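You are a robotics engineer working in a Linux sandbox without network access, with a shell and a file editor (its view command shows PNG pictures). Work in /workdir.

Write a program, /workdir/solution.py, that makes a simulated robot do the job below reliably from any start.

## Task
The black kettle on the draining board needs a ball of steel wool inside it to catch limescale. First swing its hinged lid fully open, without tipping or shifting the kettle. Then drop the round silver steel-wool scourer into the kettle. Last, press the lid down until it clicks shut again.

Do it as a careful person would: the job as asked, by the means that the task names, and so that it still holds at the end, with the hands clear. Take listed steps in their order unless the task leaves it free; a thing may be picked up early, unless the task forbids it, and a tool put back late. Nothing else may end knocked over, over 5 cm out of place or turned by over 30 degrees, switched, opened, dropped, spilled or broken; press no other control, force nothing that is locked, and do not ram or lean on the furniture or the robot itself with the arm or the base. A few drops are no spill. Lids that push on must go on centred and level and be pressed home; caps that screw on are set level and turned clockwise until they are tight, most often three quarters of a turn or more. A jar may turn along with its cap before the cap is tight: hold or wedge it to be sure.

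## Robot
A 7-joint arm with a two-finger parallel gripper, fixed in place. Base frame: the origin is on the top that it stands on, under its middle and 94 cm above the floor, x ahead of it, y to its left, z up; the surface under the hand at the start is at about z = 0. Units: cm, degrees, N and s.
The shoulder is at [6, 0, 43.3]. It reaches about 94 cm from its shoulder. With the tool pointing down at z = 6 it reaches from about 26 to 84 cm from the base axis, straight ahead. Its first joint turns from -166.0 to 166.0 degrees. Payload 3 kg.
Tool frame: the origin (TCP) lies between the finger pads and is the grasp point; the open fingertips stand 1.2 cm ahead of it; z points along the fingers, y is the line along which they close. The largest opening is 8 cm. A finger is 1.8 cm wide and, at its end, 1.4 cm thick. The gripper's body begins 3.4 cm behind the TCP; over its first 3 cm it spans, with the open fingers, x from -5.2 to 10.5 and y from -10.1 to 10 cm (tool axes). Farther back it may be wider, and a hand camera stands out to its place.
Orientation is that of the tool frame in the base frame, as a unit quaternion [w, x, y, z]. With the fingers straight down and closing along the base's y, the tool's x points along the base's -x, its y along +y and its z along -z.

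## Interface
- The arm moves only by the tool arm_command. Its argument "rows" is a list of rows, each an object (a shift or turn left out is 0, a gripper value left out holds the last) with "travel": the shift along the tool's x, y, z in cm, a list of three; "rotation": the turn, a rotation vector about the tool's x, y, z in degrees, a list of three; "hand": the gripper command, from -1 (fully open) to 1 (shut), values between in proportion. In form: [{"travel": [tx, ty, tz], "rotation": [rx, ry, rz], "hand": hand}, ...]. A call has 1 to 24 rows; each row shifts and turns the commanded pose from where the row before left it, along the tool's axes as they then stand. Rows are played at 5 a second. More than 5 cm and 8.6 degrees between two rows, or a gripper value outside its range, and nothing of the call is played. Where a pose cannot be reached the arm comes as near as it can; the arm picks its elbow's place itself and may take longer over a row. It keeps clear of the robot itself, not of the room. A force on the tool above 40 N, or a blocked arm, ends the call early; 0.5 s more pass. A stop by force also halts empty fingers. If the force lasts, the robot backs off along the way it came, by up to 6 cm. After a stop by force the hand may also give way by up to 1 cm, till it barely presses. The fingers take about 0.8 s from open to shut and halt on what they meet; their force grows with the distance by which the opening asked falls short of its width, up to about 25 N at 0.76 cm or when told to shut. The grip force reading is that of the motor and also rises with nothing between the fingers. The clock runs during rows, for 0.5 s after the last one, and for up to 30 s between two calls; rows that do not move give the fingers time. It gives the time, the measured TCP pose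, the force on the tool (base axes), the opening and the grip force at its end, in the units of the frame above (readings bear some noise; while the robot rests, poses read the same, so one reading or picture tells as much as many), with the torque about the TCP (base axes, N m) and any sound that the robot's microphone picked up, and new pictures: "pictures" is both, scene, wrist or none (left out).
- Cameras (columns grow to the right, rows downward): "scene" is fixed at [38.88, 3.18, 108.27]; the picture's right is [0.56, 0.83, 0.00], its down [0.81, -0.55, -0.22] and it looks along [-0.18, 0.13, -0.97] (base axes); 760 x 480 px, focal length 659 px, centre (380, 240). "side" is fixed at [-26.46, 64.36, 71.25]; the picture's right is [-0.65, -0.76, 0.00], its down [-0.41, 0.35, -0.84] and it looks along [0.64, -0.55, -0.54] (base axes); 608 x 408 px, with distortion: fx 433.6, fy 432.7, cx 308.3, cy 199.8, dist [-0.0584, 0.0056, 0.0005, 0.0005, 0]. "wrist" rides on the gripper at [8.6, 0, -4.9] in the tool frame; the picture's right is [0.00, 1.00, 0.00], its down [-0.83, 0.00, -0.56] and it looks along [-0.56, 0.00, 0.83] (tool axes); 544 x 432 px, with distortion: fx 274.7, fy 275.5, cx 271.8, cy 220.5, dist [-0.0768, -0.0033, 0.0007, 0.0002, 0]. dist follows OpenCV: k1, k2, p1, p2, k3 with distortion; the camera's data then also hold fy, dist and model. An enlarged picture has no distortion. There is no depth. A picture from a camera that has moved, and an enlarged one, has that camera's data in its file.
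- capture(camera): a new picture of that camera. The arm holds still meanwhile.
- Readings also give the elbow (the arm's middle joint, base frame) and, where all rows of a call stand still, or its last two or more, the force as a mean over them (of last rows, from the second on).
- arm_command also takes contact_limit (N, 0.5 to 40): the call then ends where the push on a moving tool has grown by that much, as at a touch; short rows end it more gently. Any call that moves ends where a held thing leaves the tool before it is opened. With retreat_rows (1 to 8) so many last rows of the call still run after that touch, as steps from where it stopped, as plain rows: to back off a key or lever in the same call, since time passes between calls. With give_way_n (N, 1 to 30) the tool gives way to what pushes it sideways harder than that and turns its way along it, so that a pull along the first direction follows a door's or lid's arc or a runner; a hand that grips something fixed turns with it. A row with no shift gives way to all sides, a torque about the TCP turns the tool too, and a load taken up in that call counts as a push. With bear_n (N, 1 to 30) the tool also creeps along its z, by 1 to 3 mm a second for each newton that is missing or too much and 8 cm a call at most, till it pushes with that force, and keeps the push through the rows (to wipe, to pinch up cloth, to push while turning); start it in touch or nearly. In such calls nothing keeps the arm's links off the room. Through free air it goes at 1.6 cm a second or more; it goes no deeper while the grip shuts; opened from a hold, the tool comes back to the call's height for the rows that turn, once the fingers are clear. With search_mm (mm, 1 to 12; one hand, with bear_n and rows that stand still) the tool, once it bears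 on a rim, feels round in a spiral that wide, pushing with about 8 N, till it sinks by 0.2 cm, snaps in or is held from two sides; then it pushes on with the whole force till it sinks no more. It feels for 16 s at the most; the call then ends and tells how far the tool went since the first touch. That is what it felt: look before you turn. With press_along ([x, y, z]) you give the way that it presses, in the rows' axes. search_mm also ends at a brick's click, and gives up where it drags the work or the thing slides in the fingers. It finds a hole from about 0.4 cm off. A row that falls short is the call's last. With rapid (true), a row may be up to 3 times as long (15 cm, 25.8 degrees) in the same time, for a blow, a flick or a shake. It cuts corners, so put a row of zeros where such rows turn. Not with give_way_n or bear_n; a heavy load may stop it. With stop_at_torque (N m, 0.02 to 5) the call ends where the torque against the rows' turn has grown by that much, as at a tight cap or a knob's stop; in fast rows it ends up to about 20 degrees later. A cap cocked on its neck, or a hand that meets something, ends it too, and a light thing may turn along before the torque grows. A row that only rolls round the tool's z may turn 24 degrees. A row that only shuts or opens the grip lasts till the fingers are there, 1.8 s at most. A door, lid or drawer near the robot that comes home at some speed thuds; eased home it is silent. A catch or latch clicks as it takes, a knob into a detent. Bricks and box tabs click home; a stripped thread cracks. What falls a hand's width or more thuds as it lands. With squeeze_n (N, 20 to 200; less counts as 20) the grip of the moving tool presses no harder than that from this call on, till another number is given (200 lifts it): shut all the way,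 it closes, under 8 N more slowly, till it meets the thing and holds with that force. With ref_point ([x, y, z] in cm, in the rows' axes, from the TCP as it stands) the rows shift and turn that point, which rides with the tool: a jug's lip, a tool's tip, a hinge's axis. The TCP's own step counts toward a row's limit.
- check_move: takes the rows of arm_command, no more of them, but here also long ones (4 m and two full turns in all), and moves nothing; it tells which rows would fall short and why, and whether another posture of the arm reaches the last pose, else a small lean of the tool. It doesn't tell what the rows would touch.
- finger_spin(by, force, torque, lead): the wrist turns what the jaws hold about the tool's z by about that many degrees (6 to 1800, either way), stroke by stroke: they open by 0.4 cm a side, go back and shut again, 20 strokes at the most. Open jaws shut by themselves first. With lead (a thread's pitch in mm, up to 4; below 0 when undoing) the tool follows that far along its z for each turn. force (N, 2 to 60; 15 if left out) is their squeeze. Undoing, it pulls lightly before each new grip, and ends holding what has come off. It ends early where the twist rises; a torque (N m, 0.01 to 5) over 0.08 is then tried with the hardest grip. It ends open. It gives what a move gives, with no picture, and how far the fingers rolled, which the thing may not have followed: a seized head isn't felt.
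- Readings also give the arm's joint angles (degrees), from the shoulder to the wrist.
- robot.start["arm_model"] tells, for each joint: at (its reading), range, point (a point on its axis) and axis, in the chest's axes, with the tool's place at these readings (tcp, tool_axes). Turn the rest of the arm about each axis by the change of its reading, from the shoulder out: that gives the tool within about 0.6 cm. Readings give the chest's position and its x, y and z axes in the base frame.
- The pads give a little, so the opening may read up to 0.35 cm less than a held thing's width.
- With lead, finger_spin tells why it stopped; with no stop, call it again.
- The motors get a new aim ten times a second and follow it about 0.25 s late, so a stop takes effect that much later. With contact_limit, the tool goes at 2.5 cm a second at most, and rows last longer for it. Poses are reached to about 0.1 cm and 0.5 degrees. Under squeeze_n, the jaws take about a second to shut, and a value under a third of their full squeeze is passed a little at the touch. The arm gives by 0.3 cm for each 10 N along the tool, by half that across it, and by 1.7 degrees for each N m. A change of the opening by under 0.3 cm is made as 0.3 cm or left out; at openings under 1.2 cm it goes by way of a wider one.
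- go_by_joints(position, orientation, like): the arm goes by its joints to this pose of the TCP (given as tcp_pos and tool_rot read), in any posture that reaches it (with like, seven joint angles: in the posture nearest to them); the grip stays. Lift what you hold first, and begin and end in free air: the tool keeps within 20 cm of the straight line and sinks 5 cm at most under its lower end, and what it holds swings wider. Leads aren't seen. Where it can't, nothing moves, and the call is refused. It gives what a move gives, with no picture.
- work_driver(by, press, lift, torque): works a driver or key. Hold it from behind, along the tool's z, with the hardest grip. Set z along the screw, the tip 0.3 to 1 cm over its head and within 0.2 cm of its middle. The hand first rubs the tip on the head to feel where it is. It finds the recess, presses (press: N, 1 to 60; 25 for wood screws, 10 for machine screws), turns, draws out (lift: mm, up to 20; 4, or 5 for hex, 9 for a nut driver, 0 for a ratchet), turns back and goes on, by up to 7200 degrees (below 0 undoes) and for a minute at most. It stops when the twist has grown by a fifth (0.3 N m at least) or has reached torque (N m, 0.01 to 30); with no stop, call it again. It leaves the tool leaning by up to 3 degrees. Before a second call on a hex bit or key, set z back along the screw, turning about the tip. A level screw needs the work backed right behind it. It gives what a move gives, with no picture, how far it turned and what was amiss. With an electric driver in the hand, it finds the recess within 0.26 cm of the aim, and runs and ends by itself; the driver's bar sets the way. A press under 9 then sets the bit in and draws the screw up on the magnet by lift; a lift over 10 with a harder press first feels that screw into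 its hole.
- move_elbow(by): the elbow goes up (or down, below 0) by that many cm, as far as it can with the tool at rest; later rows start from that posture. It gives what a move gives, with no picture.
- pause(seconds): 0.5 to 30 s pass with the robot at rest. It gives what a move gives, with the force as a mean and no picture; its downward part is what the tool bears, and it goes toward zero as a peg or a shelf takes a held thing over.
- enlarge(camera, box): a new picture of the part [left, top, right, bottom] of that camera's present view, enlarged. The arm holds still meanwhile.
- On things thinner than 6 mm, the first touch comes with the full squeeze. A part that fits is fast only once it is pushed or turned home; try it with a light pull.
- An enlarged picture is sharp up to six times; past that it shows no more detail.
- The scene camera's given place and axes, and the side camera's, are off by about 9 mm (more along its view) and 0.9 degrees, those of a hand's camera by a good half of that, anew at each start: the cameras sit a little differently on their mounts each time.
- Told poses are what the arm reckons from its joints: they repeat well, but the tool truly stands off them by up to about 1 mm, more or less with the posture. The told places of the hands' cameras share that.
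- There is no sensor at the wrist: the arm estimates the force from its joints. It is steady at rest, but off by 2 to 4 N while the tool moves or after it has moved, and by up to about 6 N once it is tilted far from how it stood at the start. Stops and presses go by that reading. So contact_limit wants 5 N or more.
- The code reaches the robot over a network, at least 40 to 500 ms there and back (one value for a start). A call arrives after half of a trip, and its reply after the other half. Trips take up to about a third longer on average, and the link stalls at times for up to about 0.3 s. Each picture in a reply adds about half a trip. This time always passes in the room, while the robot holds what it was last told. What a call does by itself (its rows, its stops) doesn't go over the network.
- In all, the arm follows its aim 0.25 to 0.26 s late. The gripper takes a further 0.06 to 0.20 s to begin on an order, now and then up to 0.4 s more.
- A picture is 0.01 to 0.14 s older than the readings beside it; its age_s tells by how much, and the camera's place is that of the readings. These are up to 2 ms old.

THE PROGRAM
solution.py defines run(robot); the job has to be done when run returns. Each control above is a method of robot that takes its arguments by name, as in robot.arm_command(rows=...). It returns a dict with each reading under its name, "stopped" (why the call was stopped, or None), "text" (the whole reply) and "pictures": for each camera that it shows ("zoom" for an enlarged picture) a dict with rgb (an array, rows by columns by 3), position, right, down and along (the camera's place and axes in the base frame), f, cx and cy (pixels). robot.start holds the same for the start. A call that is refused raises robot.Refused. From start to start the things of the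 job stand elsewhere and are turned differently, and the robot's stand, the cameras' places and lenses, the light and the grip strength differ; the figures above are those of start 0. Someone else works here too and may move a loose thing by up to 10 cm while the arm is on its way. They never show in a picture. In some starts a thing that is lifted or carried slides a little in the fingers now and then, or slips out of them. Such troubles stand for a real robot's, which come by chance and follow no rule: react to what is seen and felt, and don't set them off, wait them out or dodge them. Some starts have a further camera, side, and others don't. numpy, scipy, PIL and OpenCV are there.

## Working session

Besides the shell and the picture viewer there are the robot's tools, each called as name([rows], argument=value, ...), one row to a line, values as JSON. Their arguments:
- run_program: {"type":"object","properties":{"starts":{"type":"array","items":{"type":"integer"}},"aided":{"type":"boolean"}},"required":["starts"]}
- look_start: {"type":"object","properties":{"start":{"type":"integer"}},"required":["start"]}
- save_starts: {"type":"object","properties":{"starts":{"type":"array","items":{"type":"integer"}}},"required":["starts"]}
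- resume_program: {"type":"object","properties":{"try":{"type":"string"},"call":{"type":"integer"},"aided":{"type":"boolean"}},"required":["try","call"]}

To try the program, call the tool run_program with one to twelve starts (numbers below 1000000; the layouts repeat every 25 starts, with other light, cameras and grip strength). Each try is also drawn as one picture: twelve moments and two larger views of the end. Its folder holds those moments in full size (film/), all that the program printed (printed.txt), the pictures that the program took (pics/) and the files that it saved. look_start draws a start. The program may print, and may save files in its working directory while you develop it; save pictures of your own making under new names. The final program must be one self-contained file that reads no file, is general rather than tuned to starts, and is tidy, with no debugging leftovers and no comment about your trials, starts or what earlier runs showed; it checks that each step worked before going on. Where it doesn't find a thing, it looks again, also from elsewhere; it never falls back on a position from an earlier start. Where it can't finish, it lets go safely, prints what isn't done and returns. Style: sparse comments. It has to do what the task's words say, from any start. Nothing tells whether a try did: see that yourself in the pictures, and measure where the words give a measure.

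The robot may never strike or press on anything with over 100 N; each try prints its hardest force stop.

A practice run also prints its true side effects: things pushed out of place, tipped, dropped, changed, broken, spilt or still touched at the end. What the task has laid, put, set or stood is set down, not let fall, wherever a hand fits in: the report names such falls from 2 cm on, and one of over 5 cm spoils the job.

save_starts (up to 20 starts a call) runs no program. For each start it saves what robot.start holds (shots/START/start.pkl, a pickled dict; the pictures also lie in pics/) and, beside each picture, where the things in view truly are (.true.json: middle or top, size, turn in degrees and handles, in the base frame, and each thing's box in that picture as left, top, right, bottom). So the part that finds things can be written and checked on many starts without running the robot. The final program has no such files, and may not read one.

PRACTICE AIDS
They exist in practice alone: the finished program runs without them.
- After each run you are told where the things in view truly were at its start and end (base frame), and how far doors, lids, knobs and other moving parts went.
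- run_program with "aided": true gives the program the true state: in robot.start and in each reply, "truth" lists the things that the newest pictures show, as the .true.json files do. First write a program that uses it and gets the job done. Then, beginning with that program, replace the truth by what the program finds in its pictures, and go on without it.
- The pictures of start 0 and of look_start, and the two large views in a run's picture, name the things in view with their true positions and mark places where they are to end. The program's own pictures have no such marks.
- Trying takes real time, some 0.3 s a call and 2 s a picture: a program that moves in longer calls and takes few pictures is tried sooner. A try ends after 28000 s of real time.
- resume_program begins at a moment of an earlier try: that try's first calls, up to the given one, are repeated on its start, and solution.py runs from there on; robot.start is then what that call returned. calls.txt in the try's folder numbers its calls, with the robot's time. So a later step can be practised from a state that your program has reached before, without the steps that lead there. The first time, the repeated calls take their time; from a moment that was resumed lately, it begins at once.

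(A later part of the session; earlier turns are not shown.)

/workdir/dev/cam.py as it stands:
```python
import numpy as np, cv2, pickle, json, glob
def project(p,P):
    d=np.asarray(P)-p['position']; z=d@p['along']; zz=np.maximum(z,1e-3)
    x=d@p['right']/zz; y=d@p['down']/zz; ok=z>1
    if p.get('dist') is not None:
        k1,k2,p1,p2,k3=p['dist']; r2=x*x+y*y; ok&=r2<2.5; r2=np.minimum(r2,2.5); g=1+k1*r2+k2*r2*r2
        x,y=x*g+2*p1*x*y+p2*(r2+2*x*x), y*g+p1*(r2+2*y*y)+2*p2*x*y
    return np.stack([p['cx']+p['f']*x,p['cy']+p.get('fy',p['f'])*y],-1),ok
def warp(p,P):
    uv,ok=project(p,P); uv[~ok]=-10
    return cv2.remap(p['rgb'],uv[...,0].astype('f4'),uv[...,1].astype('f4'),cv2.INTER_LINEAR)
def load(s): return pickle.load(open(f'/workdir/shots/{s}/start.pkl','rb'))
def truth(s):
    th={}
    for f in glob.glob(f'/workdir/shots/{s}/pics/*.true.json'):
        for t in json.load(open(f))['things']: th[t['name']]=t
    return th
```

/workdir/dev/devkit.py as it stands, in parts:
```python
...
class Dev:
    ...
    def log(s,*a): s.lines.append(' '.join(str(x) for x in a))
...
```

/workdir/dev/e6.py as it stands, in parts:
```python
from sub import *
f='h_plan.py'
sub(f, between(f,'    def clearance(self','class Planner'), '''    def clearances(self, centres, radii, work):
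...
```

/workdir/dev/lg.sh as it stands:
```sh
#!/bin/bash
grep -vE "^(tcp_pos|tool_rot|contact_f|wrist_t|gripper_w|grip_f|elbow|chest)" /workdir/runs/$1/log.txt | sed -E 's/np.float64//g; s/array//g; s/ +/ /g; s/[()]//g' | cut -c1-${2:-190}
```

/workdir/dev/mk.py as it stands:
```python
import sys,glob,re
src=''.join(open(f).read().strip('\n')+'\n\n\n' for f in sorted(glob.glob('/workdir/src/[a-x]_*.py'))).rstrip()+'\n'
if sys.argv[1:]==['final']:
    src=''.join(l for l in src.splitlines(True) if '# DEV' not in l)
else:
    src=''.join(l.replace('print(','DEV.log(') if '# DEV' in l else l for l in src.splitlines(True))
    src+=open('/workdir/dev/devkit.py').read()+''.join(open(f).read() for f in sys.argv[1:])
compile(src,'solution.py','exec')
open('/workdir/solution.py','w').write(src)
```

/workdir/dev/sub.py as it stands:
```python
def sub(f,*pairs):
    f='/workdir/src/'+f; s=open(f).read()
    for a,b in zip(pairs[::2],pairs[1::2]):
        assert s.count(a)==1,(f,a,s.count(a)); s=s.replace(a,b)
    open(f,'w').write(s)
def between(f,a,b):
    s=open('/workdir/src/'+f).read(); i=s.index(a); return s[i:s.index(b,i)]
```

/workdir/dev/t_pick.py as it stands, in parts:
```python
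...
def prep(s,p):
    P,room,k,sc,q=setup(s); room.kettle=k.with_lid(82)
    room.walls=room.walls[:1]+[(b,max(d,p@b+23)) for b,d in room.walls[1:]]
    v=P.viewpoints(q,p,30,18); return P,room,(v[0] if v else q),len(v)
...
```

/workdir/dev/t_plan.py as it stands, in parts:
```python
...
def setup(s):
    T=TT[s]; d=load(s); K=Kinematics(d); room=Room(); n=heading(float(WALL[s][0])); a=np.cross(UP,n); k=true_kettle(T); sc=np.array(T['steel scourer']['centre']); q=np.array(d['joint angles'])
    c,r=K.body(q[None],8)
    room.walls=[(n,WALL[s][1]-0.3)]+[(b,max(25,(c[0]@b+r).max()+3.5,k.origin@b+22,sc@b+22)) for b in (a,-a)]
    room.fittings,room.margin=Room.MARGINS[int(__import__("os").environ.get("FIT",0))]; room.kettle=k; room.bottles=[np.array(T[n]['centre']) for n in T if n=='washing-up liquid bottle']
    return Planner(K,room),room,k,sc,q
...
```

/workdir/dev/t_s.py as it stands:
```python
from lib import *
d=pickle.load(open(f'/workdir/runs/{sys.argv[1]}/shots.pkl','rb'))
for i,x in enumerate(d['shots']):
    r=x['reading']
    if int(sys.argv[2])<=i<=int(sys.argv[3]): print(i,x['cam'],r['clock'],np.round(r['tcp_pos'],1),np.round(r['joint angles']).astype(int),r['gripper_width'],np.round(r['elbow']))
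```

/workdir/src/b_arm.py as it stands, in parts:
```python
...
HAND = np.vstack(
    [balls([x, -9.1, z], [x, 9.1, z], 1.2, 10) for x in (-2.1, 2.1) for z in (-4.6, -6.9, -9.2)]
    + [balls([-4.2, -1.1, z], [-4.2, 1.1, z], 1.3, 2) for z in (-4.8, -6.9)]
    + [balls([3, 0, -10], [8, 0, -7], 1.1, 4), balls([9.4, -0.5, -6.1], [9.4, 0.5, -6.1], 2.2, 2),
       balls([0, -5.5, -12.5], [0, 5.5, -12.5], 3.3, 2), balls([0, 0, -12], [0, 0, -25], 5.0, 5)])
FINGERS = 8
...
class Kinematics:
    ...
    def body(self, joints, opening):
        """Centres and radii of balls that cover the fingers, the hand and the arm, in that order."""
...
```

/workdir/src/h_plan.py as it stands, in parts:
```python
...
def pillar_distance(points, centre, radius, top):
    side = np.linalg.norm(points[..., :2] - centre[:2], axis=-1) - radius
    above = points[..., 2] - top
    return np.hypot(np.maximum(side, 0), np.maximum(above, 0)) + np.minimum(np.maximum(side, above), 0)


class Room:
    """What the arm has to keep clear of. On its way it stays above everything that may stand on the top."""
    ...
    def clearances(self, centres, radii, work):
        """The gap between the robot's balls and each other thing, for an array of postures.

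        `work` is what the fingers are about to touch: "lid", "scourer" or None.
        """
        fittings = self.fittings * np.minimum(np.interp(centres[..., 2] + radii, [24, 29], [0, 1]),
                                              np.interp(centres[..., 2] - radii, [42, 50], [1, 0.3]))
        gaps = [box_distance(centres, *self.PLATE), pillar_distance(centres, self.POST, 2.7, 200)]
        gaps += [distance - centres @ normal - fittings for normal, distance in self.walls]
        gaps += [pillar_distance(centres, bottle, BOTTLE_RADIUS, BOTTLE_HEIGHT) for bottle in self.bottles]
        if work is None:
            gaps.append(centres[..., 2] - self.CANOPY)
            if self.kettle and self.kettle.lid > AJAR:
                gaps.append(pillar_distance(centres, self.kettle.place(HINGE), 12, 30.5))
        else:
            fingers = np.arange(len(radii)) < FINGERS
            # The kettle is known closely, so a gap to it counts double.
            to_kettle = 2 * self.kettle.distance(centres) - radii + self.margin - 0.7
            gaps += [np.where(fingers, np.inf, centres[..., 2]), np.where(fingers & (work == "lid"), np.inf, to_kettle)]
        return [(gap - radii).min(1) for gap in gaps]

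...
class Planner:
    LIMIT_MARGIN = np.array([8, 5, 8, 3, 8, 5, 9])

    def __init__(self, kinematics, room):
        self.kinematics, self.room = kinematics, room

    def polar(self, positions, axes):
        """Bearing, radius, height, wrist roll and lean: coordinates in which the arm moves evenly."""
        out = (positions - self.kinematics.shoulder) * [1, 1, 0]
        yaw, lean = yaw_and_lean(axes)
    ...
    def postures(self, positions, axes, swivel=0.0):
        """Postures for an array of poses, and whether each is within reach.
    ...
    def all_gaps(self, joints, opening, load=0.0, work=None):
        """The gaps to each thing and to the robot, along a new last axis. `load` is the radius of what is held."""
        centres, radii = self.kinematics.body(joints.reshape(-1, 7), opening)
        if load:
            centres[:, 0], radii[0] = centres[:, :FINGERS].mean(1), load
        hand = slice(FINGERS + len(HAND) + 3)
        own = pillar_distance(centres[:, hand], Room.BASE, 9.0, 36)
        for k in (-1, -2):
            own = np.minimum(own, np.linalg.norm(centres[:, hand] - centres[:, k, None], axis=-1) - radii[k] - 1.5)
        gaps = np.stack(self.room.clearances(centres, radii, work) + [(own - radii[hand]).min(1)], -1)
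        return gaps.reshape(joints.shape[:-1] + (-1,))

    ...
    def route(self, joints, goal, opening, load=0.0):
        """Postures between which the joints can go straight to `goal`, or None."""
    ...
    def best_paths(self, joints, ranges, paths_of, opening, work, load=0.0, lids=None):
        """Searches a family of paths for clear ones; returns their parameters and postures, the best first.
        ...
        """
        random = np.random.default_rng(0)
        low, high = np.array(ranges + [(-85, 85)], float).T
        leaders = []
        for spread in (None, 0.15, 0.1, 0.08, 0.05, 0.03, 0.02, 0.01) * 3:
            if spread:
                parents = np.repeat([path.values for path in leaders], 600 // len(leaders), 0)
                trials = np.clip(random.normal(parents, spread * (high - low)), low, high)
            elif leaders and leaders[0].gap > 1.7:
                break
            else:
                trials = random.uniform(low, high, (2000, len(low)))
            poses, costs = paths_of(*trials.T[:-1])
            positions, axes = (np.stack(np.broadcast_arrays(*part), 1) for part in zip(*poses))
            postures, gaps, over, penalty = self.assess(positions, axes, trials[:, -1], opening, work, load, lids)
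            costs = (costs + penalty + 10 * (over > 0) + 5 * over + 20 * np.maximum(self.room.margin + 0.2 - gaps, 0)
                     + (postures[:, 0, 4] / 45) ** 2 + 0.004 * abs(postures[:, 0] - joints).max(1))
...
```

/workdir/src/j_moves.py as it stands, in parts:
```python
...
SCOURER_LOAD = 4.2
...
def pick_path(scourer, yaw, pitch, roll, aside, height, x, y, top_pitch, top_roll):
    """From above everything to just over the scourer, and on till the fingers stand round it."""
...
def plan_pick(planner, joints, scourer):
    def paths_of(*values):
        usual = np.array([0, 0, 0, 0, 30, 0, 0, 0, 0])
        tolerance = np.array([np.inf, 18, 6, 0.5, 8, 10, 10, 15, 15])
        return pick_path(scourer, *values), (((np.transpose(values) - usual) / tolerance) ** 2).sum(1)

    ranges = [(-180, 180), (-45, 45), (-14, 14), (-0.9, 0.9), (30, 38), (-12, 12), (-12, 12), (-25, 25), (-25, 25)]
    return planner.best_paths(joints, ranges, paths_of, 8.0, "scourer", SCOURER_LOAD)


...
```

```bash
cd /workdir/dev; grep -h REFUSED ../runs/*/log.txt | sed 's/ it found.*//' | sort | uniq -c; grep -l REFUSED ../runs/*/log.txt; cat > t_ref.py <<'E'
from lib import *
import re
np.set_printoptions(suppress=True,linewidth=200,precision=1)
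K=Kinematics(load(9))
ref=[];acc=[]
for f in sorted(glob.glob('/workdir/runs/0[12]*/log.txt')):
    for l in open(f):
        if 'REFUSED' in l: ref.append([float(x) for x in re.findall(r'-?\d+\.?\d*',l[l.index('['):l.index(']')])])
        if 'HOP OFF' in l:
            p=re.findall(r'\[([^\]]*)\]',l)
            if len(p)>=2: acc+= [[float(x) for x in re.findall(r'-?\d+\.?\d*',t)] for t in p[:2]]
ref=np.array(ref);acc=np.array(acc)
def parts(q):
    c,r=K.body(q,8.0); hand=slice(FINGERS+len(HAND)+3); out=[]
    g=pillar_distance(c[:,hand],Room.BASE,9.0,36)-r[hand]; out+=[g.min(1),g.argmin(1)]
    for k in (-1,-2,-3):
        g=np.linalg.norm(c[:,hand]-c[:,k,None],axis=-1)-r[k]-r[hand]; out+=[g.min(1),g.argmin(1)]
    fore=slice(FINGERS+len(HAND),FINGERS+len(HAND)+6)
    g=np.linalg.norm(c[:,fore,None]-c[:,None,-2:],axis=-1)-r[fore,None]-r[-2:]; out+=[g.min((1,2)),g.min(2).argmin(1)]
    return np.array(out).T
print(FINGERS+len(HAND))
for q,p in zip(ref,parts(ref)): print('REF',q,p)
P=parts(acc); o=np.argsort(np.minimum(P[:,2],P[:,4]))[:16]
for k in o: print('ok ',acc[k],P[k])
E
python3 t_ref.py
```

```text
      1   REFUSED [  9. -52. -92. 163. -72.  45.  29.]
      1   REFUSED [ -0. -75. -90. 163. -84.  60.  27.]
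      1   REFUSED [ -5. -76. -89. 163. -85.  61.  32.]
      1   REFUSED [ 15. -54. -89. 164. -72.  47.  39.]
      1   REFUSED [ 17. -32. -74. 166. -38.  34.  44.]
      1   REFUSED [ 20. -53. -95. 162. -85.  53.  42.]
../runs/013_start109/log.txt
../runs/021_start159/log.txt
85
REF [ 17. -32. -74. 166. -38.  34.  44.] [12.5 87.   5.7 87.  15.4 87.  14.6 87.   4.6  3. ]
REF [ -0. -75. -90. 163. -84.  60.  27.] [ 8.8 87.   2.7 87.  14.3 87.  13.1 87.   0.9  3. ]
REF [ -5. -76. -89. 163. -85.  61.  32.] [ 8.8 87.   2.7 87.  14.2 87.  13.1 87.   0.8  3. ]
REF [ 20. -53. -95. 162. -85.  53.  42.] [ 8.2 87.   3.2 87.  14.8 87.  13.5 87.   1.4  3. ]
REF [ 15. -54. -89. 164. -72.  47.  39.] [ 9.  87.   2.6 87.  14.1 87.  13.  87.   0.9  3. ]
REF [  9. -52. -92. 163. -72.  45.  29.] [ 8.8 87.   3.1 87.  14.7 87.  13.4 87.   1.4  3. ]
ok  [ 12.8 -50.2 -87.  162.5 -73.6  53.4  33.1] [ 9.7 87.   3.4 87.  14.9 87.  13.6 87.   1.6  3. ]
ok  [ 12.5 -46.9 -86.5 162.7 -71.7  50.4  32.2] [ 9.7 87.   3.4 87.  14.8 87.  13.5 87.   1.7  3. ]
ok  [ 13. -54. -88. 162. -76.  57.  34.] [ 9.8 87.   3.5 87.  15.1 87.  13.7 87.   1.7  3. ]
ok  [ -7. -80. -82. 162. -77.  66.  28.] [11.5 87.   3.6 87.  14.9 87.  13.6 87.   1.9  3. ]
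ok  [ 13. -50. -87. 162. -74.  53.  33.] [10.  87.   3.6 87.  15.1 87.  13.7 87.   1.9  3. ]
ok  [  9. -57. -79. 164. -63.  54.  35.] [11.7 87.   3.6 87.  14.4 87.  13.5 87.   2.1  3. ]
ok  [  8.  -53.6 -78.  164.5 -60.3  51.3  33. ] [11.6 87.   3.7 87.  14.3 87.  13.4 87.   2.2  3. ]
ok  [ -7.2 -76.6 -81.7 161.8 -75.4  63.7  27.5] [11.6 87.   3.8 87.  15.1 87.  13.8 87.   2.1  3. ]
ok  [  6.9 -50.2 -76.7 164.9 -57.6  48.3  31.2] [11.6 87.   3.8 87.  14.2 87.  13.4 87.   2.4  3. ]
ok  [  2. -55. -83. 163. -64.  51.  22.] [11.1 87.   3.9 87.  15.  87.  13.8 87.   2.3  3. ]
ok  [   6.  -74. -102.  161.  -95.   59.   30.] [ 7.3 87.   4.  87.  15.3 87.  13.9 87.   2.2  3. ]
ok  [  8. -54. -78. 164. -60.  51.  33.] [11.9 87.   4.  87.  14.6 87.  13.6 87.   2.5  3. ]
ok  [   5.  -78. -102.  161.  -96.   63.   29.] [ 7.4 87.   4.  87.  15.3 87.  13.9 87.   2.2  3. ]
ok  [   6.1  -73.6 -101.6  160.8  -95.1   58.6   29.6] [ 7.4 87.   4.1 87.  15.4 87.  14.  87.   2.3  3. ]
ok  [   7.1  -69.8 -101.6  160.6  -93.8   55.2   30.1] [ 7.5 87.   4.1 87.  15.5 87.  14.  87.   2.3  3. ]
ok  [ -2. -78. -83. 161. -76.  66.  23.] [11.9 87.   4.1 87.  15.6 87.  14.1 87.   2.4  3. ]
```

```bash
cd /workdir/dev; python3 - <<'E'
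from sub import *
sub('h_plan.py',"""        hand = slice(FINGERS + len(HAND) + 3)
""","""        hand = slice(FINGERS + len(HAND) + 4)
""")
E
cat > t_roll.py <<'E'
from t_pick import *
np.set_printoptions(suppress=True,linewidth=200)
def pp(planner,joints,scourer,R,A=0.9,tolr=6):
    def paths_of(*values):
        usual = np.array([0, 0, 0, 0, 30, 0, 0, 0, 0])
        tolerance = np.array([np.inf, 18, tolr, 0.5, 8, 10, 10, 15, 15])
        return pick_path(scourer, *values), (((np.transpose(values) - usual) / tolerance) ** 2).sum(1)
    ranges = [(-70, -20), (-30, 0), (-R, R), (-A, 0), (30, 38), (-12, 12), (-12, 12), (-25, 25), (-25, 25)]
    return planner.best_paths(joints, ranges, paths_of, 8.0, "scourer", SCOURER_LOAD)
P,room,k,sc,q=setup(9); print(P.kinematics.low,P.kinematics.high); P,room,q,nv=prep(9,sc)
for R,A,m6 in ((14,0.9,5),(8,0.9,5),(8,1.4,5),(8,0.9,2),(8,1.4,2)):
    Planner.LIMIT_MARGIN=np.array([8, 5, 8, 3, 8, m6, 9])
    pp(P,q,sc,R,A)
    for e in P.leaders[:3]:
        g=np.array([P.all_gaps(j,8.0,work='scourer') for j in e.postures])
        print(R,A,m6,round(e.cost,1),round(e.gap,2),e.values.round(1),e.postures[-1].round(),'|',g.min(1).round(1),g.argmin(1))
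E
python3 t_roll.py
```

```text
[-164.  -99. -164.    6. -164.  -33. -209.] [164.  99. 164. 174. 164. 179. 119.]
14 0.9 5 27.9 1.12 [-48.9 -14.2  -2.2  -0.9  33.5  -9.3  -8.5   4.5 -23.4 -83. ] [  29.  -86. -130.  148. -135.   56.   56.] | [1.2 1.1 1.1 2.5 2.5 1.1] [2 2 8 2 2 2]
14 0.9 5 28.3 1.25 [-40.6 -17.9 -14.   -0.9  33.8  -4.6  -5.1  -8.6 -10.3 -44.4] [  78.  -54. -148.  155.    6.  -28.  -50.] | [1.4 1.5 1.9 2.9 2.8 1.2] [2 2 2 2 2 2]
14 0.9 5 28.8 0.97 [-42.8 -15.2   0.6  -0.6  30.1  -8.2  -5.9  15.1 -10.8 -75.4] [  28.  -87. -130.  148. -137.   57.   51.] | [1.1 1.  1.  2.4 2.4 1. ] [2 2 8 2 2 2]
8 0.9 5 29.8 1.08 [-47.  -14.1  -3.4  -0.8  35.1  -7.1  -2.8  22.2 -24.1 -63.6] [  26.  -89. -130.  148. -134.   57.   50.] | [1.5 1.7 1.5 2.5 2.4 1.1] [2 2 8 8 2 2]
8 0.9 5 31.9 0.94 [-47.8 -16.   -3.1  -0.5  37.6  -9.   -6.1  16.4 -22.6 -64.9] [  28.  -87. -131.  147. -136.   54.   55.] | [1.6 1.4 1.  2.3 2.5 0.9] [2 2 8 8 2 7]
8 0.9 5 32.1 0.95 [-41.  -12.3   4.   -0.9  32.3 -10.2  -6.4  18.3 -11.  -62.4] [  35.  -81. -129.  148. -134.   59.   55.] | [1.  1.3 1.  2.3 2.1 0.9] [2 2 8 2 2 2]
8 1.4 5 25.3 1.17 [-45.6 -10.   -4.5  -1.3  30.7  -4.3  -1.2  11.5  10.    6.6] [-73.  46.  14. 155.   6. -28. -24.] | [1.7 1.5 1.7 2.3 2.1 1.2] [2 2 2 2 2 2]
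8 1.4 5 26.1 1.15 [-45.7  -9.8  -4.6  -1.3  32.6  -5.5   0.4  14.6   7.8   9. ] [-76.  46.  19. 155.  13. -28. -30.] | [2.  2.7 2.3 2.6 2.1 1.1] [3 2 2 2 2 2]
8 1.4 5 27.0 1.13 [-46.6 -13.   -4.2  -1.   33.   -8.8  -7.3   7.3 -16.7 -78.9] [  27.  -88. -130.  148. -132.   56.   50.] | [1.3 1.2 1.3 2.5 2.4 1.1] [2 2 8 2 2 2]
8 0.9 2 27.5 1.01 [-45.8 -12.7  -5.7  -0.9  35.3  -2.8  -0.   15.5  10.9   4.6] [-76.  47.  16. 155.   3. -31. -24.] | [1.2 1.1 1.1 2.5 2.2 1. ] [2 2 2 2 2 2]
8 0.9 2 29.7 0.93 [-44.3 -13.1  -5.8  -0.8  32.3  -7.9  -5.8   9.1  17.2  11.2] [-79.  48.  19. 155.   6. -31. -29.] | [1.4 1.2 1.4 2.3 2.2 0.9] [2 2 2 2 2 2]
8 0.9 2 30.4 1.0 [-48.2 -12.8  -7.5  -0.9  36.1  -6.3  -3.2  15.6  21.2   6.7] [-76.  47.  14. 155.  -2. -31. -18.] | [1.2 1.2 1.2 2.4 2.2 1. ] [3 2 2 2 2 2]
8 1.4 2 21.6 1.34 [-45.9 -11.4  -4.1  -1.3  30.   -5.7  -1.2  16.7   7.2   5.2] [-77.  47.  19. 155.  13. -31. -31.] | [2.1 2.1 2.4 2.7 2.4 1.3] [2 2 2 2 2 2]
8 1.4 2 24.1 1.31 [-45.4 -11.2  -3.8  -1.3  35.  -11.7  -8.5   8.2  11.8  11.1] [-78.  48.  21. 155.  16. -31. -35.] | [1.5 2.  1.9 2.7 2.4 1.3] [3 2 2 2 2 2]
8 1.4 2 25.5 1.33 [-45.7 -10.8  -7.   -1.4  34.4 -10.8  -8.3  11.2  -5.1  17.9] [-93.  52.  34. 153.  32. -31. -55.] | [1.6 1.4 1.4 2.5 2.4 1.3] [2 2 2 2 2 2]
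```

```bash
cd /workdir/dev; python3 - <<'E'
from sub import *
sub('h_plan.py',"np.array([8, 5, 8, 3, 8, 5, 9])","np.array([8, 5, 8, 3, 8, 3, 9])")
sub('j_moves.py',"[np.inf, 18, 6, 0.5, 8, 10, 10, 15, 15]","[np.inf, 18, 4, 0.6, 8, 10, 10, 15, 15]","(-14, 14), (-0.9, 0.9)","(-14, 14), (-1.3, 1.3)")
E
cat > t_roll.py <<'E'
from t_pick import *
np.set_printoptions(suppress=True,linewidth=200)
def one(i):
    P,room,k,sc,q=setup(9); rng=np.random.default_rng(i); sc=sc+rng.normal(0,0.15,3)*[1,1,0]
    if i>=8: sc=np.array([31.0,-24.7,1.8])+rng.normal(0,0.15,3)*[1,1,0]
    P,room,q,nv=prep(9,sc); room.walls[0]=(room.walls[0][0],45+rng.normal(0,0.3)); t=time.time()
    for tier,f in enumerate(Room.MARGINS):
        room.fittings,room.margin=f; plans=plan_pick(P,q,sc)
        for x,post in plans[:5]:
            if P.route(q,post[0],8) is not None:
                e=[e for e in P.leaders if np.allclose(e[1][:-1],x)][0]
                return f'{i} wall {room.walls[0][1]-sc@room.walls[0][0]:.1f} tier {tier} cost {e.cost:.1f} gap {e.gap:.1f} {e.values.round(1)} {post[-1].round()} {time.time()-t:.0f}s'
    return f'{i} FAIL'
print('\n'.join(Pool(2).map(one,range(12),1)))
E
python3 t_roll.py
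```

```text
0 wall 4.8 tier 0 cost 22.8 gap 1.2 [-35.6  -9.1  -0.3  -1.3  32.1  -8.6   3.   17.4  -9.9   4.6] [-80.  49.  26. 152.  31. -30. -56.] 8s
1 wall 4.4 tier 0 cost 30.2 gap 1.4 [-33.4 -17.5  -9.3  -1.3  36.2  -5.4  -3.2  -1.5 -22.1 -34.4] [  83.  -52. -150.  155.    8.  -29.  -55.] 9s
2 wall 4.0 tier 0 cost 34.9 gap 1.3 [-35.5 -21.  -12.6  -1.3  31.5   4.4   6.3  10.  -23.9 -37.2] [  78.  -54. -151.  156.   -3.  -30.  -50.] 9s
3 wall 4.1 tier 0 cost 31.0 gap 1.4 [-34.7 -21.5 -12.3  -1.3  34.7  -6.6  -5.2  -2.1 -18.3 -39. ] [  75.  -55. -148.  155.    2.  -30.  -56.] 9s
4 wall 5.0 tier 0 cost 19.9 gap 1.5 [-45.5  -8.8  -5.   -1.2  37.4   1.8   5.5  12.9  22.3   9.5] [-67.  44.   7. 155.  -6. -26. -11.] 9s
5 wall 4.8 tier 0 cost 18.8 gap 1.3 [-38.4  -9.4  -0.4  -1.3  31.   -4.6  -1.1   9.8  -8.9  16.9] [-78.  48.  24. 153.  28. -30. -49.] 9s
6 wall 4.8 tier 0 cost 17.6 gap 1.4 [-42.9 -10.   -4.2  -1.3  34.1  -2.9   1.5  14.1   7.7   1.5] [-71.  45.  13. 155.   4. -28. -24.] 9s
7 wall 4.5 tier 0 cost 22.3 gap 1.4 [-43.5 -12.9  -1.1  -1.2  38.  -12.  -10.2   6.8 -20.6 -69.9] [  26.  -88. -130.  148. -134.   59.   48.] 8s
8 wall 5.1 tier 0 cost 30.7 gap 1.8 [-37.8 -13.2 -11.6  -1.3  34.   -1.    1.1   4.8 -25.  -29.7] [  92.  -52. -149.  156.   15.  -30.  -46.] 3s
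9 wall 5.8 tier 0 cost 20.2 gap 1.4 [-51.7  -3.7   7.6  -1.1  30.6   3.1   7.2   6.6 -20.5  10.5] [-22.  42. -16. 155.  -9. -17.  26.] 9s
10 wall 5.8 tier 0 cost 20.4 gap 1.3 [-53.3  -5.9   6.6  -0.7  32.3   3.6   8.8   7.5 -16.3   6. ] [-23.  43. -16. 155.  -8. -21.  26.] 9s
11 wall 5.8 tier 0 cost 23.1 gap 1.4 [-47.4  -3.1   7.8  -1.1  32.   -1.1   4.3  10.3  23.3 -34.6] [  65.  -61. -132.  146. -115.   50.   80.] 8s
```

```bash
cd /workdir/dev; python3 - <<'E'
from sub import *
sub('h_plan.py',"""        fittings = self.fittings * np.minimum(np.interp(centres[..., 2] + radii, [24, 29], [0, 1]),
""","""        # Low down the hand only moves with a guard on the force, so it may come closer to a wall.
        fittings = self.fittings * np.minimum(np.interp(centres[..., 2] + radii, [12, 14, 24, 29], [-0.4, 0, 0, 1]),
""")
sub('j_moves.py',"[np.inf, 18, 4, 0.6, 8, 10, 10, 15, 15]","[np.inf, 18, 4, 0.5, 8, 10, 10, 15, 15]","(-1.3, 1.3)","(-1.2, 1.2)")
E
sed -i 's/range(12)/range(14)/; s/i>=8/i>=10/' t_roll.py; python3 t_roll.py
```

```text
0 wall 4.8 tier 0 cost 17.7 gap 1.6 [-44.  -13.1  -3.6  -0.6  35.5 -10.9  -6.7  13.6 -19.  -66.7] [  27.  -89. -129.  147. -131.   57.   47.] 9s
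1 wall 4.4 tier 0 cost 22.9 gap 1.4 [-42.4  -8.1  -4.8  -1.2  36.5  -7.6  -2.   11.8 -15.3 -60.9] [  30.  -85. -128.  146. -123.   57.   44.] 9s
2 wall 4.0 tier 0 cost 31.7 gap 1.6 [-38.7 -19.5 -13.6  -1.   33.6   2.4   4.9   8.3 -19.1 -22.1] [  71.  -58. -141.  155.   18.  -30.  -66.] 9s
3 wall 4.1 tier 0 cost 26.6 gap 1.7 [-34.1 -18.4  -9.4  -1.2  31.7   3.    6.    4.7 -25.  -34.7] [  83.  -53. -151.  155.    6.  -30.  -53.] 9s
4 wall 5.0 tier 0 cost 29.2 gap 1.9 [-36.4 -13.6 -12.9  -0.9  34.9   4.8   8.2   4.8 -17.5 -33.1] [  85.  -48. -153.  154.    3.  -21.  -45.] 3s
5 wall 4.8 tier 0 cost 17.7 gap 1.4 [-44.4  -7.9  -0.4  -0.8  37.2 -11.4  -5.8   9.7 -11.  -51.9] [  54.  -62. -136.  143. -121.   37.   67.] 9s
6 wall 4.8 tier 0 cost 19.3 gap 1.6 [-44.6  -8.7  -3.5  -0.9  34.9 -11.3  -8.9  -2.4 -16.  -82.8] [  26.  -91. -128.  147. -127.   63.   45.] 9s
7 wall 4.5 tier 0 cost 20.6 gap 1.7 [-48.4 -12.7  -2.9  -1.   37.7 -11.4  -6.6  18.4 -19.8 -59.3] [  29.  -86. -130.  148. -132.   56.   55.] 6s
8 wall 4.7 tier 0 cost 18.8 gap 1.5 [-40.9  -8.5  -4.7  -1.1  36.2  -4.7   1.5  13.4  16.4  -0.8] [-66.  44.   5. 154. -10. -24. -13.] 9s
9 wall 5.1 tier 0 cost 16.4 gap 1.5 [-43.8  -9.8  -1.9  -0.6  35.3 -11.2  -8.4   2.4 -14.  -77.3] [  27.  -90. -128.  147. -129.   62.   46.] 9s
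10 wall 5.8 tier 0 cost 17.7 gap 1.8 [-36.5  -8.9  -9.7  -0.4  33.1  -0.3   5.   16.6  18.5   9.1] [-76.  46.  23. 155.  10. -23. -34.] 9s
11 wall 5.8 tier 0 cost 18.5 gap 1.4 [-36.2  -4.1   9.9  -0.2  30.8   1.7   7.9   7.1 -15.7 -20.6] [-19.  44. -19. 154.  -9. -21.  12.] 9s
12 wall 5.5 tier 0 cost 21.5 gap 1.4 [-34.4  -2.3   9.9  -0.9  31.6  -0.7   6.7  10.4 -12.8 -25.8] [-19.  43. -18. 155.  -8. -19.   9.] 9s
13 wall 6.3 tier 0 cost 16.9 gap 1.7 [-36.7  -2.8   9.7  -0.4  31.   -1.6   1.3  -0.7 -19.9  -1.1] [-19.  43. -20. 154. -11. -18.  15.] 6s
```

```bash
cd /workdir/dev; python3 - <<'E'
from sub import *
sub('h_plan.py',"leaders[0].gap > 1.7","leaders[0].gap > 2.2")
s=open('t_roll.py').read()
s=s.replace("                return f'{i} wall","""                fine=np.vstack([np.linspace(a,b,6) for a,b in zip(post,post[1:])]); own=P.all_gaps(fine,8.0,work='scourer')[:,-1].min()+1.5
                return f'{i} own {own:.1f} wall""")
open('t_roll.py','w').write(s)
E
python3 t_roll.py
```

```text
0 own 3.4 wall 4.8 tier 0 cost 17.7 gap 1.6 [-44.  -13.1  -3.6  -0.6  35.5 -10.9  -6.7  13.6 -19.  -66.7] [  27.  -89. -129.  147. -131.   57.   47.] 9s
1 own 2.9 wall 4.4 tier 0 cost 22.9 gap 1.4 [-42.4  -8.1  -4.8  -1.2  36.5  -7.6  -2.   11.8 -15.3 -60.9] [  30.  -85. -128.  146. -123.   57.   44.] 9s
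2 own 4.7 wall 4.0 tier 0 cost 31.7 gap 1.6 [-38.7 -19.5 -13.6  -1.   33.6   2.4   4.9   8.3 -19.1 -22.1] [  71.  -58. -141.  155.   18.  -30.  -66.] 9s
3 own 4.9 wall 4.1 tier 0 cost 26.6 gap 1.7 [-34.1 -18.4  -9.4  -1.2  31.7   3.    6.    4.7 -25.  -34.7] [  83.  -53. -151.  155.    6.  -30.  -53.] 9s
4 own 3.2 wall 5.0 tier 0 cost 18.9 gap 1.7 [-31.9  -7.2  -1.7  -1.1  35.8 -12.   -7.5   2.7  -7.2 -69.9] [  28.  -88. -127.  146. -124.   62.   33.] 9s
5 own 2.9 wall 4.8 tier 0 cost 17.7 gap 1.4 [-44.4  -7.9  -0.4  -0.8  37.2 -11.4  -5.8   9.7 -11.  -51.9] [  54.  -62. -136.  143. -121.   37.   67.] 9s
6 own 3.1 wall 4.8 tier 0 cost 19.3 gap 1.6 [-44.6  -8.7  -3.5  -0.9  34.9 -11.3  -8.9  -2.4 -16.  -82.8] [  26.  -91. -128.  147. -127.   63.   45.] 9s
7 own 3.1 wall 4.5 tier 0 cost 20.2 gap 1.7 [-44.1 -12.4  -2.8  -1.   37.8 -10.7  -5.9  16.6 -20.1 -59.7] [  27.  -88. -129.  148. -131.   58.   48.] 9s
8 own 9.1 wall 4.7 tier 0 cost 18.8 gap 1.5 [-40.9  -8.5  -4.7  -1.1  36.2  -4.7   1.5  13.4  16.4  -0.8] [-66.  44.   5. 154. -10. -24. -13.] 9s
9 own 3.1 wall 5.1 tier 0 cost 16.4 gap 1.5 [-43.8  -9.8  -1.9  -0.6  35.3 -11.2  -8.4   2.4 -14.  -77.3] [  27.  -90. -128.  147. -129.   62.   46.] 9s
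10 own 10.1 wall 5.8 tier 0 cost 17.7 gap 1.8 [-36.5  -8.9  -9.7  -0.4  33.1  -0.3   5.   16.6  18.5   9.1] [-76.  46.  23. 155.  10. -23. -34.] 9s
11 own 8.6 wall 5.8 tier 0 cost 18.5 gap 1.4 [-36.2  -4.1   9.9  -0.2  30.8   1.7   7.9   7.1 -15.7 -20.6] [-19.  44. -19. 154.  -9. -21.  12.] 9s
12 own 7.2 wall 5.5 tier 0 cost 21.5 gap 1.4 [-34.4  -2.3   9.9  -0.9  31.6  -0.7   6.7  10.4 -12.8 -25.8] [-19.  43. -18. 155.  -8. -19.   9.] 9s
13 own 11.1 wall 6.3 tier 0 cost 16.6 gap 1.8 [-34.2  -2.6   9.8  -0.4  31.1  -1.4   1.9  -0.9 -19.6   0.8] [-18.  44. -21. 154. -13. -19.  14.] 9s
```

```bash
cd /workdir/dev; python3 mk.py
```

```text
(no output)
```

run_program(starts=[34,59,84,109,134], aided=true)

```text
start 34: the program ran to its end; ended at 187 s after 100 calls; force stops 0; side effects: none; picture: runs/022_start34/film.png
truly, at the start (base frame, cm): kettle lid middle [3.0, -31.3, 19.9], turned to -0.0 degrees (shut 0.0, open 82.0); steel scourer middle [27.8, -29.1, 1.8], turned 1.0 degrees; kettle middle [1.6, -33.7, 9.8], turned -118.0 degrees; kitchen light switch middle [30.1, -31.4, 34.1], turned to 5.0 degrees (shut -5.0, open 5.0)
truly, at the end (base frame, cm): kettle lid middle [3.2, -31.2, 19.9], turned to -0.0 degrees (shut 0.0, open 82.0); steel scourer middle [4.4, -31.4, 5.9], turned 97.0 degrees; kettle middle [1.8, -33.7, 9.8], turned -118.0 degrees; kitchen light switch middle [30.1, -31.4, 34.1], turned to 5.0 degrees (shut -5.0, open 5.0); kettle switch middle [-7.9, -31.3, 2.2], turned to 0.0 degrees (shut 0.0, open 14.0); washing-up liquid bottle flip lid middle [29.9, -1.9, 20.6], turned to 176.0 degrees (shut 0.0, open 185.0); washing-up liquid bottle cap middle [31.7, 0.3, 20.3], turned -39.0 degrees
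truly, parts that move: kettle lid turns from 0 (shut) to 82 (open) degrees: -0 at the start, -0 to 82 on the way, -0 at the end; kitchen light switch turns from -5 (shut) to 5 (open) degrees: 5 at the start, 5 to 5 on the way, 5 at the end; kettle switch turns from 0 (shut) to 14 (open) degrees: -0 at the start, -0 to -0 on the way, 0 at the end; washing-up liquid bottle flip lid turns from 0 (shut) to 185 (open) degrees: 176 at the start, 176 to 176 on the way, 176 at the end; tap lever turns from 0 (shut) to 26 (open) degrees: -0 at the start, -0 to -0 on the way, -0 at the end; tap temperature swivel turns from -45 (shut) to 45 (open) degrees: 0 at the start, 0 to 0 on the way, 0 at the end

start 59: the program ran to its end; ended at 167 s after 98 calls; force stops 0; side effects: none; picture: runs/022_start59/film.png
truly, at the start (base frame, cm): kettle lid middle [3.0, -31.3, 19.9], turned to -0.0 degrees (shut 0.0, open 82.0); steel scourer middle [27.8, -29.1, 1.8], turned 1.0 degrees; kettle middle [1.6, -33.7, 9.8], turned -118.0 degrees
truly, at the end (base frame, cm): kettle lid middle [3.2, -31.2, 19.9], turned to -0.0 degrees (shut 0.0, open 82.0); steel scourer middle [5.1, -30.2, 5.9], turned 103.0 degrees; kettle middle [1.8, -33.7, 9.8], turned -118.0 degrees; kitchen light switch middle [30.1, -31.4, 34.1], turned to 5.0 degrees (shut -5.0, open 5.0); kettle switch middle [-7.9, -31.2, 2.2], turned to 0.0 degrees (shut 0.0, open 14.0)
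truly, parts that move: kettle lid turns from 0 (shut) to 82 (open) degrees: -0 at the start, -0 to 82 on the way, -0 at the end; kitchen light switch turns from -5 (shut) to 5 (open) degrees: 5 at the start, 5 to 5 on the way, 5 at the end; kettle switch turns from 0 (shut) to 14 (open) degrees: -0 at the start, -0 to -0 on the way, 0 at the end; washing-up liquid bottle flip lid turns from 0 (shut) to 185 (open) degrees: 176 at the start, 176 to 176 on the way, 176 at the end

start 84: the program ran to its end; ended at 194 s after 100 calls; force stops 0; side effects: none; picture: runs/022_start84/film.png
truly, at the start (base frame, cm): kettle lid middle [3.0, -31.3, 19.9], turned to -0.0 degrees (shut 0.0, open 82.0); steel scourer middle [27.8, -29.1, 1.8], turned 1.0 degrees; kettle middle [1.6, -33.7, 9.8], turned -118.0 degrees; kitchen light switch middle [30.1, -31.4, 34.1], turned to 5.0 degrees (shut -5.0, open 5.0); washing-up liquid bottle flip lid middle [29.9, -1.9, 20.6], turned to 176.0 degrees (shut 0.0, open 185.0); washing-up liquid bottle cap middle [31.7, 0.3, 20.3], turned -39.0 degrees
truly, at the end (base frame, cm): kettle lid middle [3.1, -31.1, 19.9], turned to -0.0 degrees (shut 0.0, open 82.0); steel scourer middle [5.5, -30.2, 6.0], turned 101.0 degrees; kettle middle [1.7, -33.6, 9.8], turned -118.0 degrees; kitchen light switch middle [30.1, -31.4, 34.1], turned to 5.0 degrees (shut -5.0, open 5.0); kettle switch middle [-8.0, -31.1, 2.2], turned to 0.0 degrees (shut 0.0, open 14.0); washing-up liquid bottle flip lid middle [29.9, -1.9, 20.6], turned to 176.0 degrees (shut 0.0, open 185.0); washing-up liquid bottle cap middle [31.7, 0.3, 20.3], turned -39.0 degrees
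truly, parts that move: kettle lid turns from 0 (shut) to 82 (open) degrees: -0 at the start, -0 to 82 on the way, -0 at the end; kitchen light switch turns from -5 (shut) to 5 (open) degrees: 5 at the start, 5 to 5 on the way, 5 at the end; washing-up liquid bottle flip lid turns from 0 (shut) to 185 (open) degrees: 176 at the start, 176 to 176 on the way, 176 at the end; kettle switch turns from 0 (shut) to 14 (open) degrees: -0 at the start, -0 to -0 on the way, 0 at the end

start 109: the program ran to its end; ended at 163 s after 97 calls; force stops 0; side effects: none; picture: runs/022_start109/film.png
truly, at the start (base frame, cm): kettle lid middle [3.0, -31.3, 19.9], turned to -0.0 degrees (shut 0.0, open 82.0); steel scourer middle [27.8, -29.1, 1.8], turned 1.0 degrees; kettle middle [1.6, -33.7, 9.8], turned -118.0 degrees; kitchen light switch middle [30.1, -31.4, 34.1], turned to 5.0 degrees (shut -5.0, open 5.0); washing-up liquid bottle flip lid middle [29.9, -1.9, 20.6], turned to 176.0 degrees (shut 0.0, open 185.0); washing-up liquid bottle cap middle [31.7, 0.3, 20.3], turned -39.0 degrees
truly, at the end (base frame, cm): kettle lid middle [3.1, -31.2, 19.9], turned to -0.0 degrees (shut 0.0, open 82.0); steel scourer middle [4.8, -33.1, 5.9], turned 124.0 degrees; kettle middle [1.7, -33.6, 9.8], turned -118.0 degrees; kitchen light switch middle [30.1, -31.4, 34.1], turned to 5.0 degrees (shut -5.0, open 5.0); kettle switch middle [-7.9, -31.3, 2.2], turned to 0.0 degrees (shut 0.0, open 14.0)
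truly, parts that move: kettle lid turns from 0 (shut) to 82 (open) degrees: -0 at the start, -0 to 82 on the way, -0 at the end; kitchen light switch turns from -5 (shut) to 5 (open) degrees: 5 at the start, 5 to 5 on the way, 5 at the end; washing-up liquid bottle flip lid turns from 0 (shut) to 185 (open) degrees: 176 at the start, 176 to 176 on the way, 176 at the end; kettle switch turns from 0 (shut) to 14 (open) degrees: -0 at the start, -0 to -0 on the way, 0 at the end

start 134: the program ran to its end; ended at 213 s after 140 calls; force stops 1, the hardest at 48 N; side effects: none; picture: runs/022_start134/film.png
truly, at the start (base frame, cm): kettle lid middle [3.0, -31.3, 19.9], turned to -0.0 degrees (shut 0.0, open 82.0); steel scourer middle [27.8, -29.1, 1.8], turned 1.0 degrees; kettle middle [1.6, -33.7, 9.8], turned -118.0 degrees; kitchen light switch middle [30.1, -31.4, 34.1], turned to 5.0 degrees (shut -5.0, open 5.0); kettle switch middle [-8.0, -31.3, 2.2], turned to -0.0 degrees (shut 0.0, open 14.0)
truly, at the end (base frame, cm): kettle lid middle [3.1, -31.2, 19.9], turned to -0.0 degrees (shut 0.0, open 82.0); steel scourer middle [4.1, -33.2, 5.9], turned -79.0 degrees; kettle middle [1.7, -33.6, 9.8], turned -119.0 degrees; kitchen light switch middle [30.1, -31.4, 34.1], turned to 5.0 degrees (shut -5.0, open 5.0); kettle switch middle [-7.9, -31.0, 2.2], turned to 0.0 degrees (shut 0.0, open 14.0); washing-up liquid bottle flip lid middle [29.9, -1.9, 20.6], turned to 176.0 degrees (shut 0.0, open 185.0); washing-up liquid bottle cap middle [31.7, 0.3, 20.3], turned -39.0 degrees
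truly, parts that move: kettle lid turns from 0 (shut) to 82 (open) degrees: -0 at the start, -0 to 82 on the way, -0 at the end; kitchen light switch turns from -5 (shut) to 5 (open) degrees: 5 at the start, 5 to 5 on the way, 5 at the end; kettle switch turns from 0 (shut) to 14 (open) degrees: -0 at the start, -0 to -0 on the way, 0 at the end; washing-up liquid bottle flip lid turns from 0 (shut) to 185 (open) degrees: 176 at the start, 176 to 176 on the way, 176 at the end; tap lever turns from 0 (shut) to 26 (open) degrees: -0 at the start, -0 to -0 on the way, -0 at the end; tap temperature swivel turns from -45 (shut) to 45 (open) degrees: 0 at the start, 0 to 0 on the way, 0 at the end; tap spout turns from -75 (shut) to 75 (open) degrees: -27.8 at the start, -27.8 to -27.8 on the way, -27.8 at the end
```

```bash
cd /workdir; for d in runs/022_*; do r=$(basename $d); echo "--- $r"; dev/lg.sh $r 150 | grep -E "plan_pick|grasp|REFUS|NO ROUTE|left the|FAILED|^cpu"; done
```

```text
--- 022_start109
plan plan_pick [-45. -10.7 -3.3 -0.9 37.8 -11.9 -6.5 5.9 14.4] [-97. -39. 26. 164. 12. 44. -38.] 1.4 1.5, 1.2
grasp 4.97 [ 27.11 -28.4 2.11] [-77. 48. 21. 154. 18. -30. -35.] [-78. 48. 23. 153. 22. -30. -39.]
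cpu 27 clock 163.0 pictures 21
--- 022_start134
plan plan_pick [-33.2 -17.3 -8.4 -0.8 33.8 0.5 3.4 1.5 -20. ] [-16. -50. -58. 167. -11. 47. -25.] 1.6 1.5, 1.2
plan plan_pick [-58. -5.2 6.9 0.1 30. 0.3 8.7 9.1 0.5] [ 2. -34. -29. 168. -24. 53. 53.] 2.2 1.5, 1.2
grasp 5.24 [ 31.34 -21.81 2.39] [-15. 44. -22. 155. -19. -19. 46.] [-14. 44. -22. 155. -20. -19. 47.]
 REFUSED [ -88. -45. -2. 163. 2. 72. -118.] it found no way there; nothing moved
 REFUSED [ -87. -43. 1. 162. -2. 74. -114.] it found no way there; nothing moved
 REFUSED [ -88. -46. -2. 164. 2. 71. -119.] it found no way there; nothing moved
 REFUSED [ -87. -45. 3. 163. -4. 73. -112.] it found no way there; nothing moved
cpu 36 clock 213.0 pictures 30
--- 022_start34
plan plan_pick [-33.3 -18.7 -9.8 -1. 32.1 1. 3.5 8.3 -12.9] [-20. -41. -48. 167. -6. 44. -24.] 1.5 1.5, 1.2
grasp 5.28 [ 26.49 -28.51 2.43] [ 78. -54. -147. 155. 12. -30. -62.] [ 79. -55. -146. 155. 13. -30. -61.]
cpu 26 clock 187.3 pictures 21
--- 022_start59
plan plan_pick [-34.6 -20. -11.4 -1.1 33. 1.1 4. 2.3 -22.3] [-13. -54. -66. 168. -15. 46. -24.] 1.6 1.5, 1.2
grasp 4.68 [ 26.51 -28.23 2.69] [ 80. -53. -152. 156. -2. -30. -49.] [ 83. -52. -154. 155. -5. -30. -45.]
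cpu 25 clock 167.3 pictures 21
--- 022_start84
plan plan_pick [-34.4 -18.5 -10.9 -1. 34.2 -0.4 2.2 1.9 -15. ] [-28. -42. -44. 167. 4. 45. -36.] 1.5 1.5, 1.2
grasp 5.25 [ 26.59 -28.46 2.48] [ 73. -58. -141. 154. 22. -31. -72.] [ 73. -58. -140. 153. 24. -30. -72.]
cpu 26 clock 194.2 pictures 21
```

```bash
cd /workdir; dev/lg.sh 022_start134 230 | sed -n '/== dropping/,/== press/p' | grep -v "^limits\|^bottles"; cd dev; python3 t_s.py 022_start134 11 26
```

```text
== dropping the scourer in 50.0
search scourer [[ 27.8, -29.2, 0. ], [31.5, 0.8, 0. ], [-54.8, 5.2, 0. ]]
scourer [ 28.05 -29.37 1.8 ] 0.57 0.131 [27.8, -29.1, 1.8] #10
scourer [ 28.11 -29.26 1.8 ] 0.6 0.133 [27.8, -29.1, 1.8] #11
scourer [ 28.05 -29.33 1.8 ] 0.58 0.128 [27.8, -29.1, 1.8] #11
plan plan_pick [-33.2 -17.3 -8.4 -0.8 33.8 0.5 3.4 1.5 -20. ] [-16. -50. -58. 167. -11. 47. -25.] 1.6 1.5, 1.2
scourer [ 28.04 -29.16 1.8 ] 0.6 0.141 [27.8, -29.1, 1.8] #12
scourer [ 27.9 -29.17 1.8 ] 0.59 0.141 [27.8, -29.1, 1.8] #13
scourer [ 27.89 -29.17 1.8 ] 0.59 0.147 [27.8, -29.1, 1.8] #14
scourer [ 28.79 -26.29 1.8 ] -0.32 0.081 [30.6, -23.4, 1.8] #15
search scourer [[ 31.5, -21. , 0. ], [43.5, 24.8, 0. ], [14.2, 42. , 0. ]]
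scourer [ 31.5 -21.57 1.8 ] 0.6 0.132 [31.4, -21.7, 1.8] #19
scourer [ 31.48 -21.66 1.8 ] 0.6 0.136 [31.4, -21.7, 1.8] #20
scourer [ 31.47 -21.62 1.8 ] 0.6 0.132 [31.4, -21.7, 1.8] #20
plan plan_pick [-58. -5.2 6.9 0.1 30. 0.3 8.7 9.1 0.5] [ 2. -34. -29. 168. -24. 53. 53.] 2.2 1.5, 1.2
scourer [ 31.48 -21.76 1.8 ] 0.6 0.133 [31.4, -21.7, 1.8] #21
scourer [ 31.38 -21.72 1.8 ] 0.6 0.137 [31.4, -21.7, 1.8] #22
scourer [ 31.41 -21.72 1.8 ] 0.6 0.134 [31.4, -21.7, 1.8] #23
scourer [ 31.29 -21.78 1.8 ] 0.57 0.144 [31.4, -21.7, 1.8] #24
grasp 5.24 [ 31.34 -21.81 2.39] [-15. 44. -22. 155. -19. -19. 46.] [-14. 44. -22. 155. -20. -19. 47.]
plan plan_drop [180. 1.9 -1.1 26.8] [ -88. -42. -7. 165. -6. 59. -151.] 3.4 1.5, 1.2
 REFUSED [ -88. -45. -2. 163. 2. 72. -118.] it found no way there; nothing moved
plan plan_drop [-180. 1.9 -7.5 26.4] [ -97. -40. 6. 164. -2. 61. -153.] 3.3 1.5, 1.2
 REFUSED [ -87. -43. 1. 162. -2. 74. -114.] it found no way there; nothing moved
plan plan_drop [-180. 1.4 0. 28. ] [ -83. -43. -12. 166. -9. 59. -148.] 3.5 1.5, 1.2
 REFUSED [ -88. -46. -2. 164. 2. 71. -119.] it found no way there; nothing moved
plan plan_drop [-180. -1.6 -10.1 27.8] [ -96. -41. 7. 165. -6. 60. -149.] 3.5 1.5, 1.2
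 REFUSED [ -87. -45. 3. 163. -4. 73. -112.] it found no way there; nothing moved
plan plan_drop [-20.5 2.6 -2.3 28.6] [-95. -41. 1. 165. -0. 60. 45.] 3.5 1.5, 1.2
in place [0. 0.01 0.02 0.14] [0.74] err [ 0. -0.03] -0.5 lid 82.0 #25
 STOP/HEARD None thud [3.39, -30.26, 28.52] [-0.7, 0.0, 0.7] 8.0
in place [-0.01 0.02 0.03 0.05] [0.92] err [-0.01 -0.04] -0.5 lid 82.0 #26
inside 0.58 0.19 [4.6, -33.7, 5.9] #26
== pressing the lid shut 167.7
11 wrist 60.9 [ 20.1 -28.8  37.9] [-64 -39  -2 162   5  56 -26] 8.0 [-0. 12. 73.]
12 wrist 77.0 [ 25.9 -26.1  27.3] [-10 -37 -66 170 -11  30 -30] 8.0 [-11.  -5.  70.]
13 wrist 79.8 [ 25.7 -26.8  20.7] [ 14 -26 -89 171  -8  10 -36] 8.0 [ -5. -11.  72.]
14 wrist 83.9 [ 25.6 -27.6  14.2] [  56  -27 -127  168   -2   -9  -42] 8.0 [  1. -19.  69.]
15 wrist 86.6 [ 25.4 -28.5   7.6] [  79  -40 -148  162    4  -24  -49] 8.0 [  5. -26.  63.]
16 scene 97.6 [ 26.  -25.2  33.9] [-16 -49 -57 167 -10  46 -25] 8.0 [-16.  -1.  67.]
17 side 97.6 [ 26.  -25.2  33.9] [-16 -49 -57 167 -10  46 -25] 8.0 [-16.  -1.  67.]
18 wrist 97.6 [ 26.  -25.2  33.9] [-16 -49 -57 167 -10  46 -25] 8.0 [-16.  -1.  67.]
19 wrist 103.5 [ 33.1 -15.1  30.9] [-28 -30  -2 167   1  46  -4] 8.0 [-2.  4. 75.]
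20 wrist 108.9 [ 15.9 -21.9  30.5] [-67 -35 -12 171  13  62  59] 8.0 [-0. 10. 74.]
21 wrist 120.7 [ 32.1 -14.4  24.5] [  0 -21 -32 170 -29  37  52] 8.0 [ 1. -4. 75.]
22 wrist 123.2 [ 32.  -16.7  18.9] [ -1  -4 -35 169 -30  19  51] 8.0 [10. -5. 75.]
23 wrist 125.8 [ 31.8 -18.8  13.4] [ -5  14 -31 167 -22   2  45] 8.0 [20. -5. 72.]
24 wrist 128.2 [ 31.8 -21.    7.8] [-11  31 -25 161 -20 -12  45] 8.0 [27. -8. 67.]
25 wrist 158.4 [  3.8 -29.5  36.9] [-94 -41   0 165  -1  60  46] 4.31 [ 7. 14. 72.]
26 wrist 167.7 [ -0.7 -36.9  37. ] [-97 -21  -3 148   0  61  14] 8.0 [ 6.  4. 76.]
```

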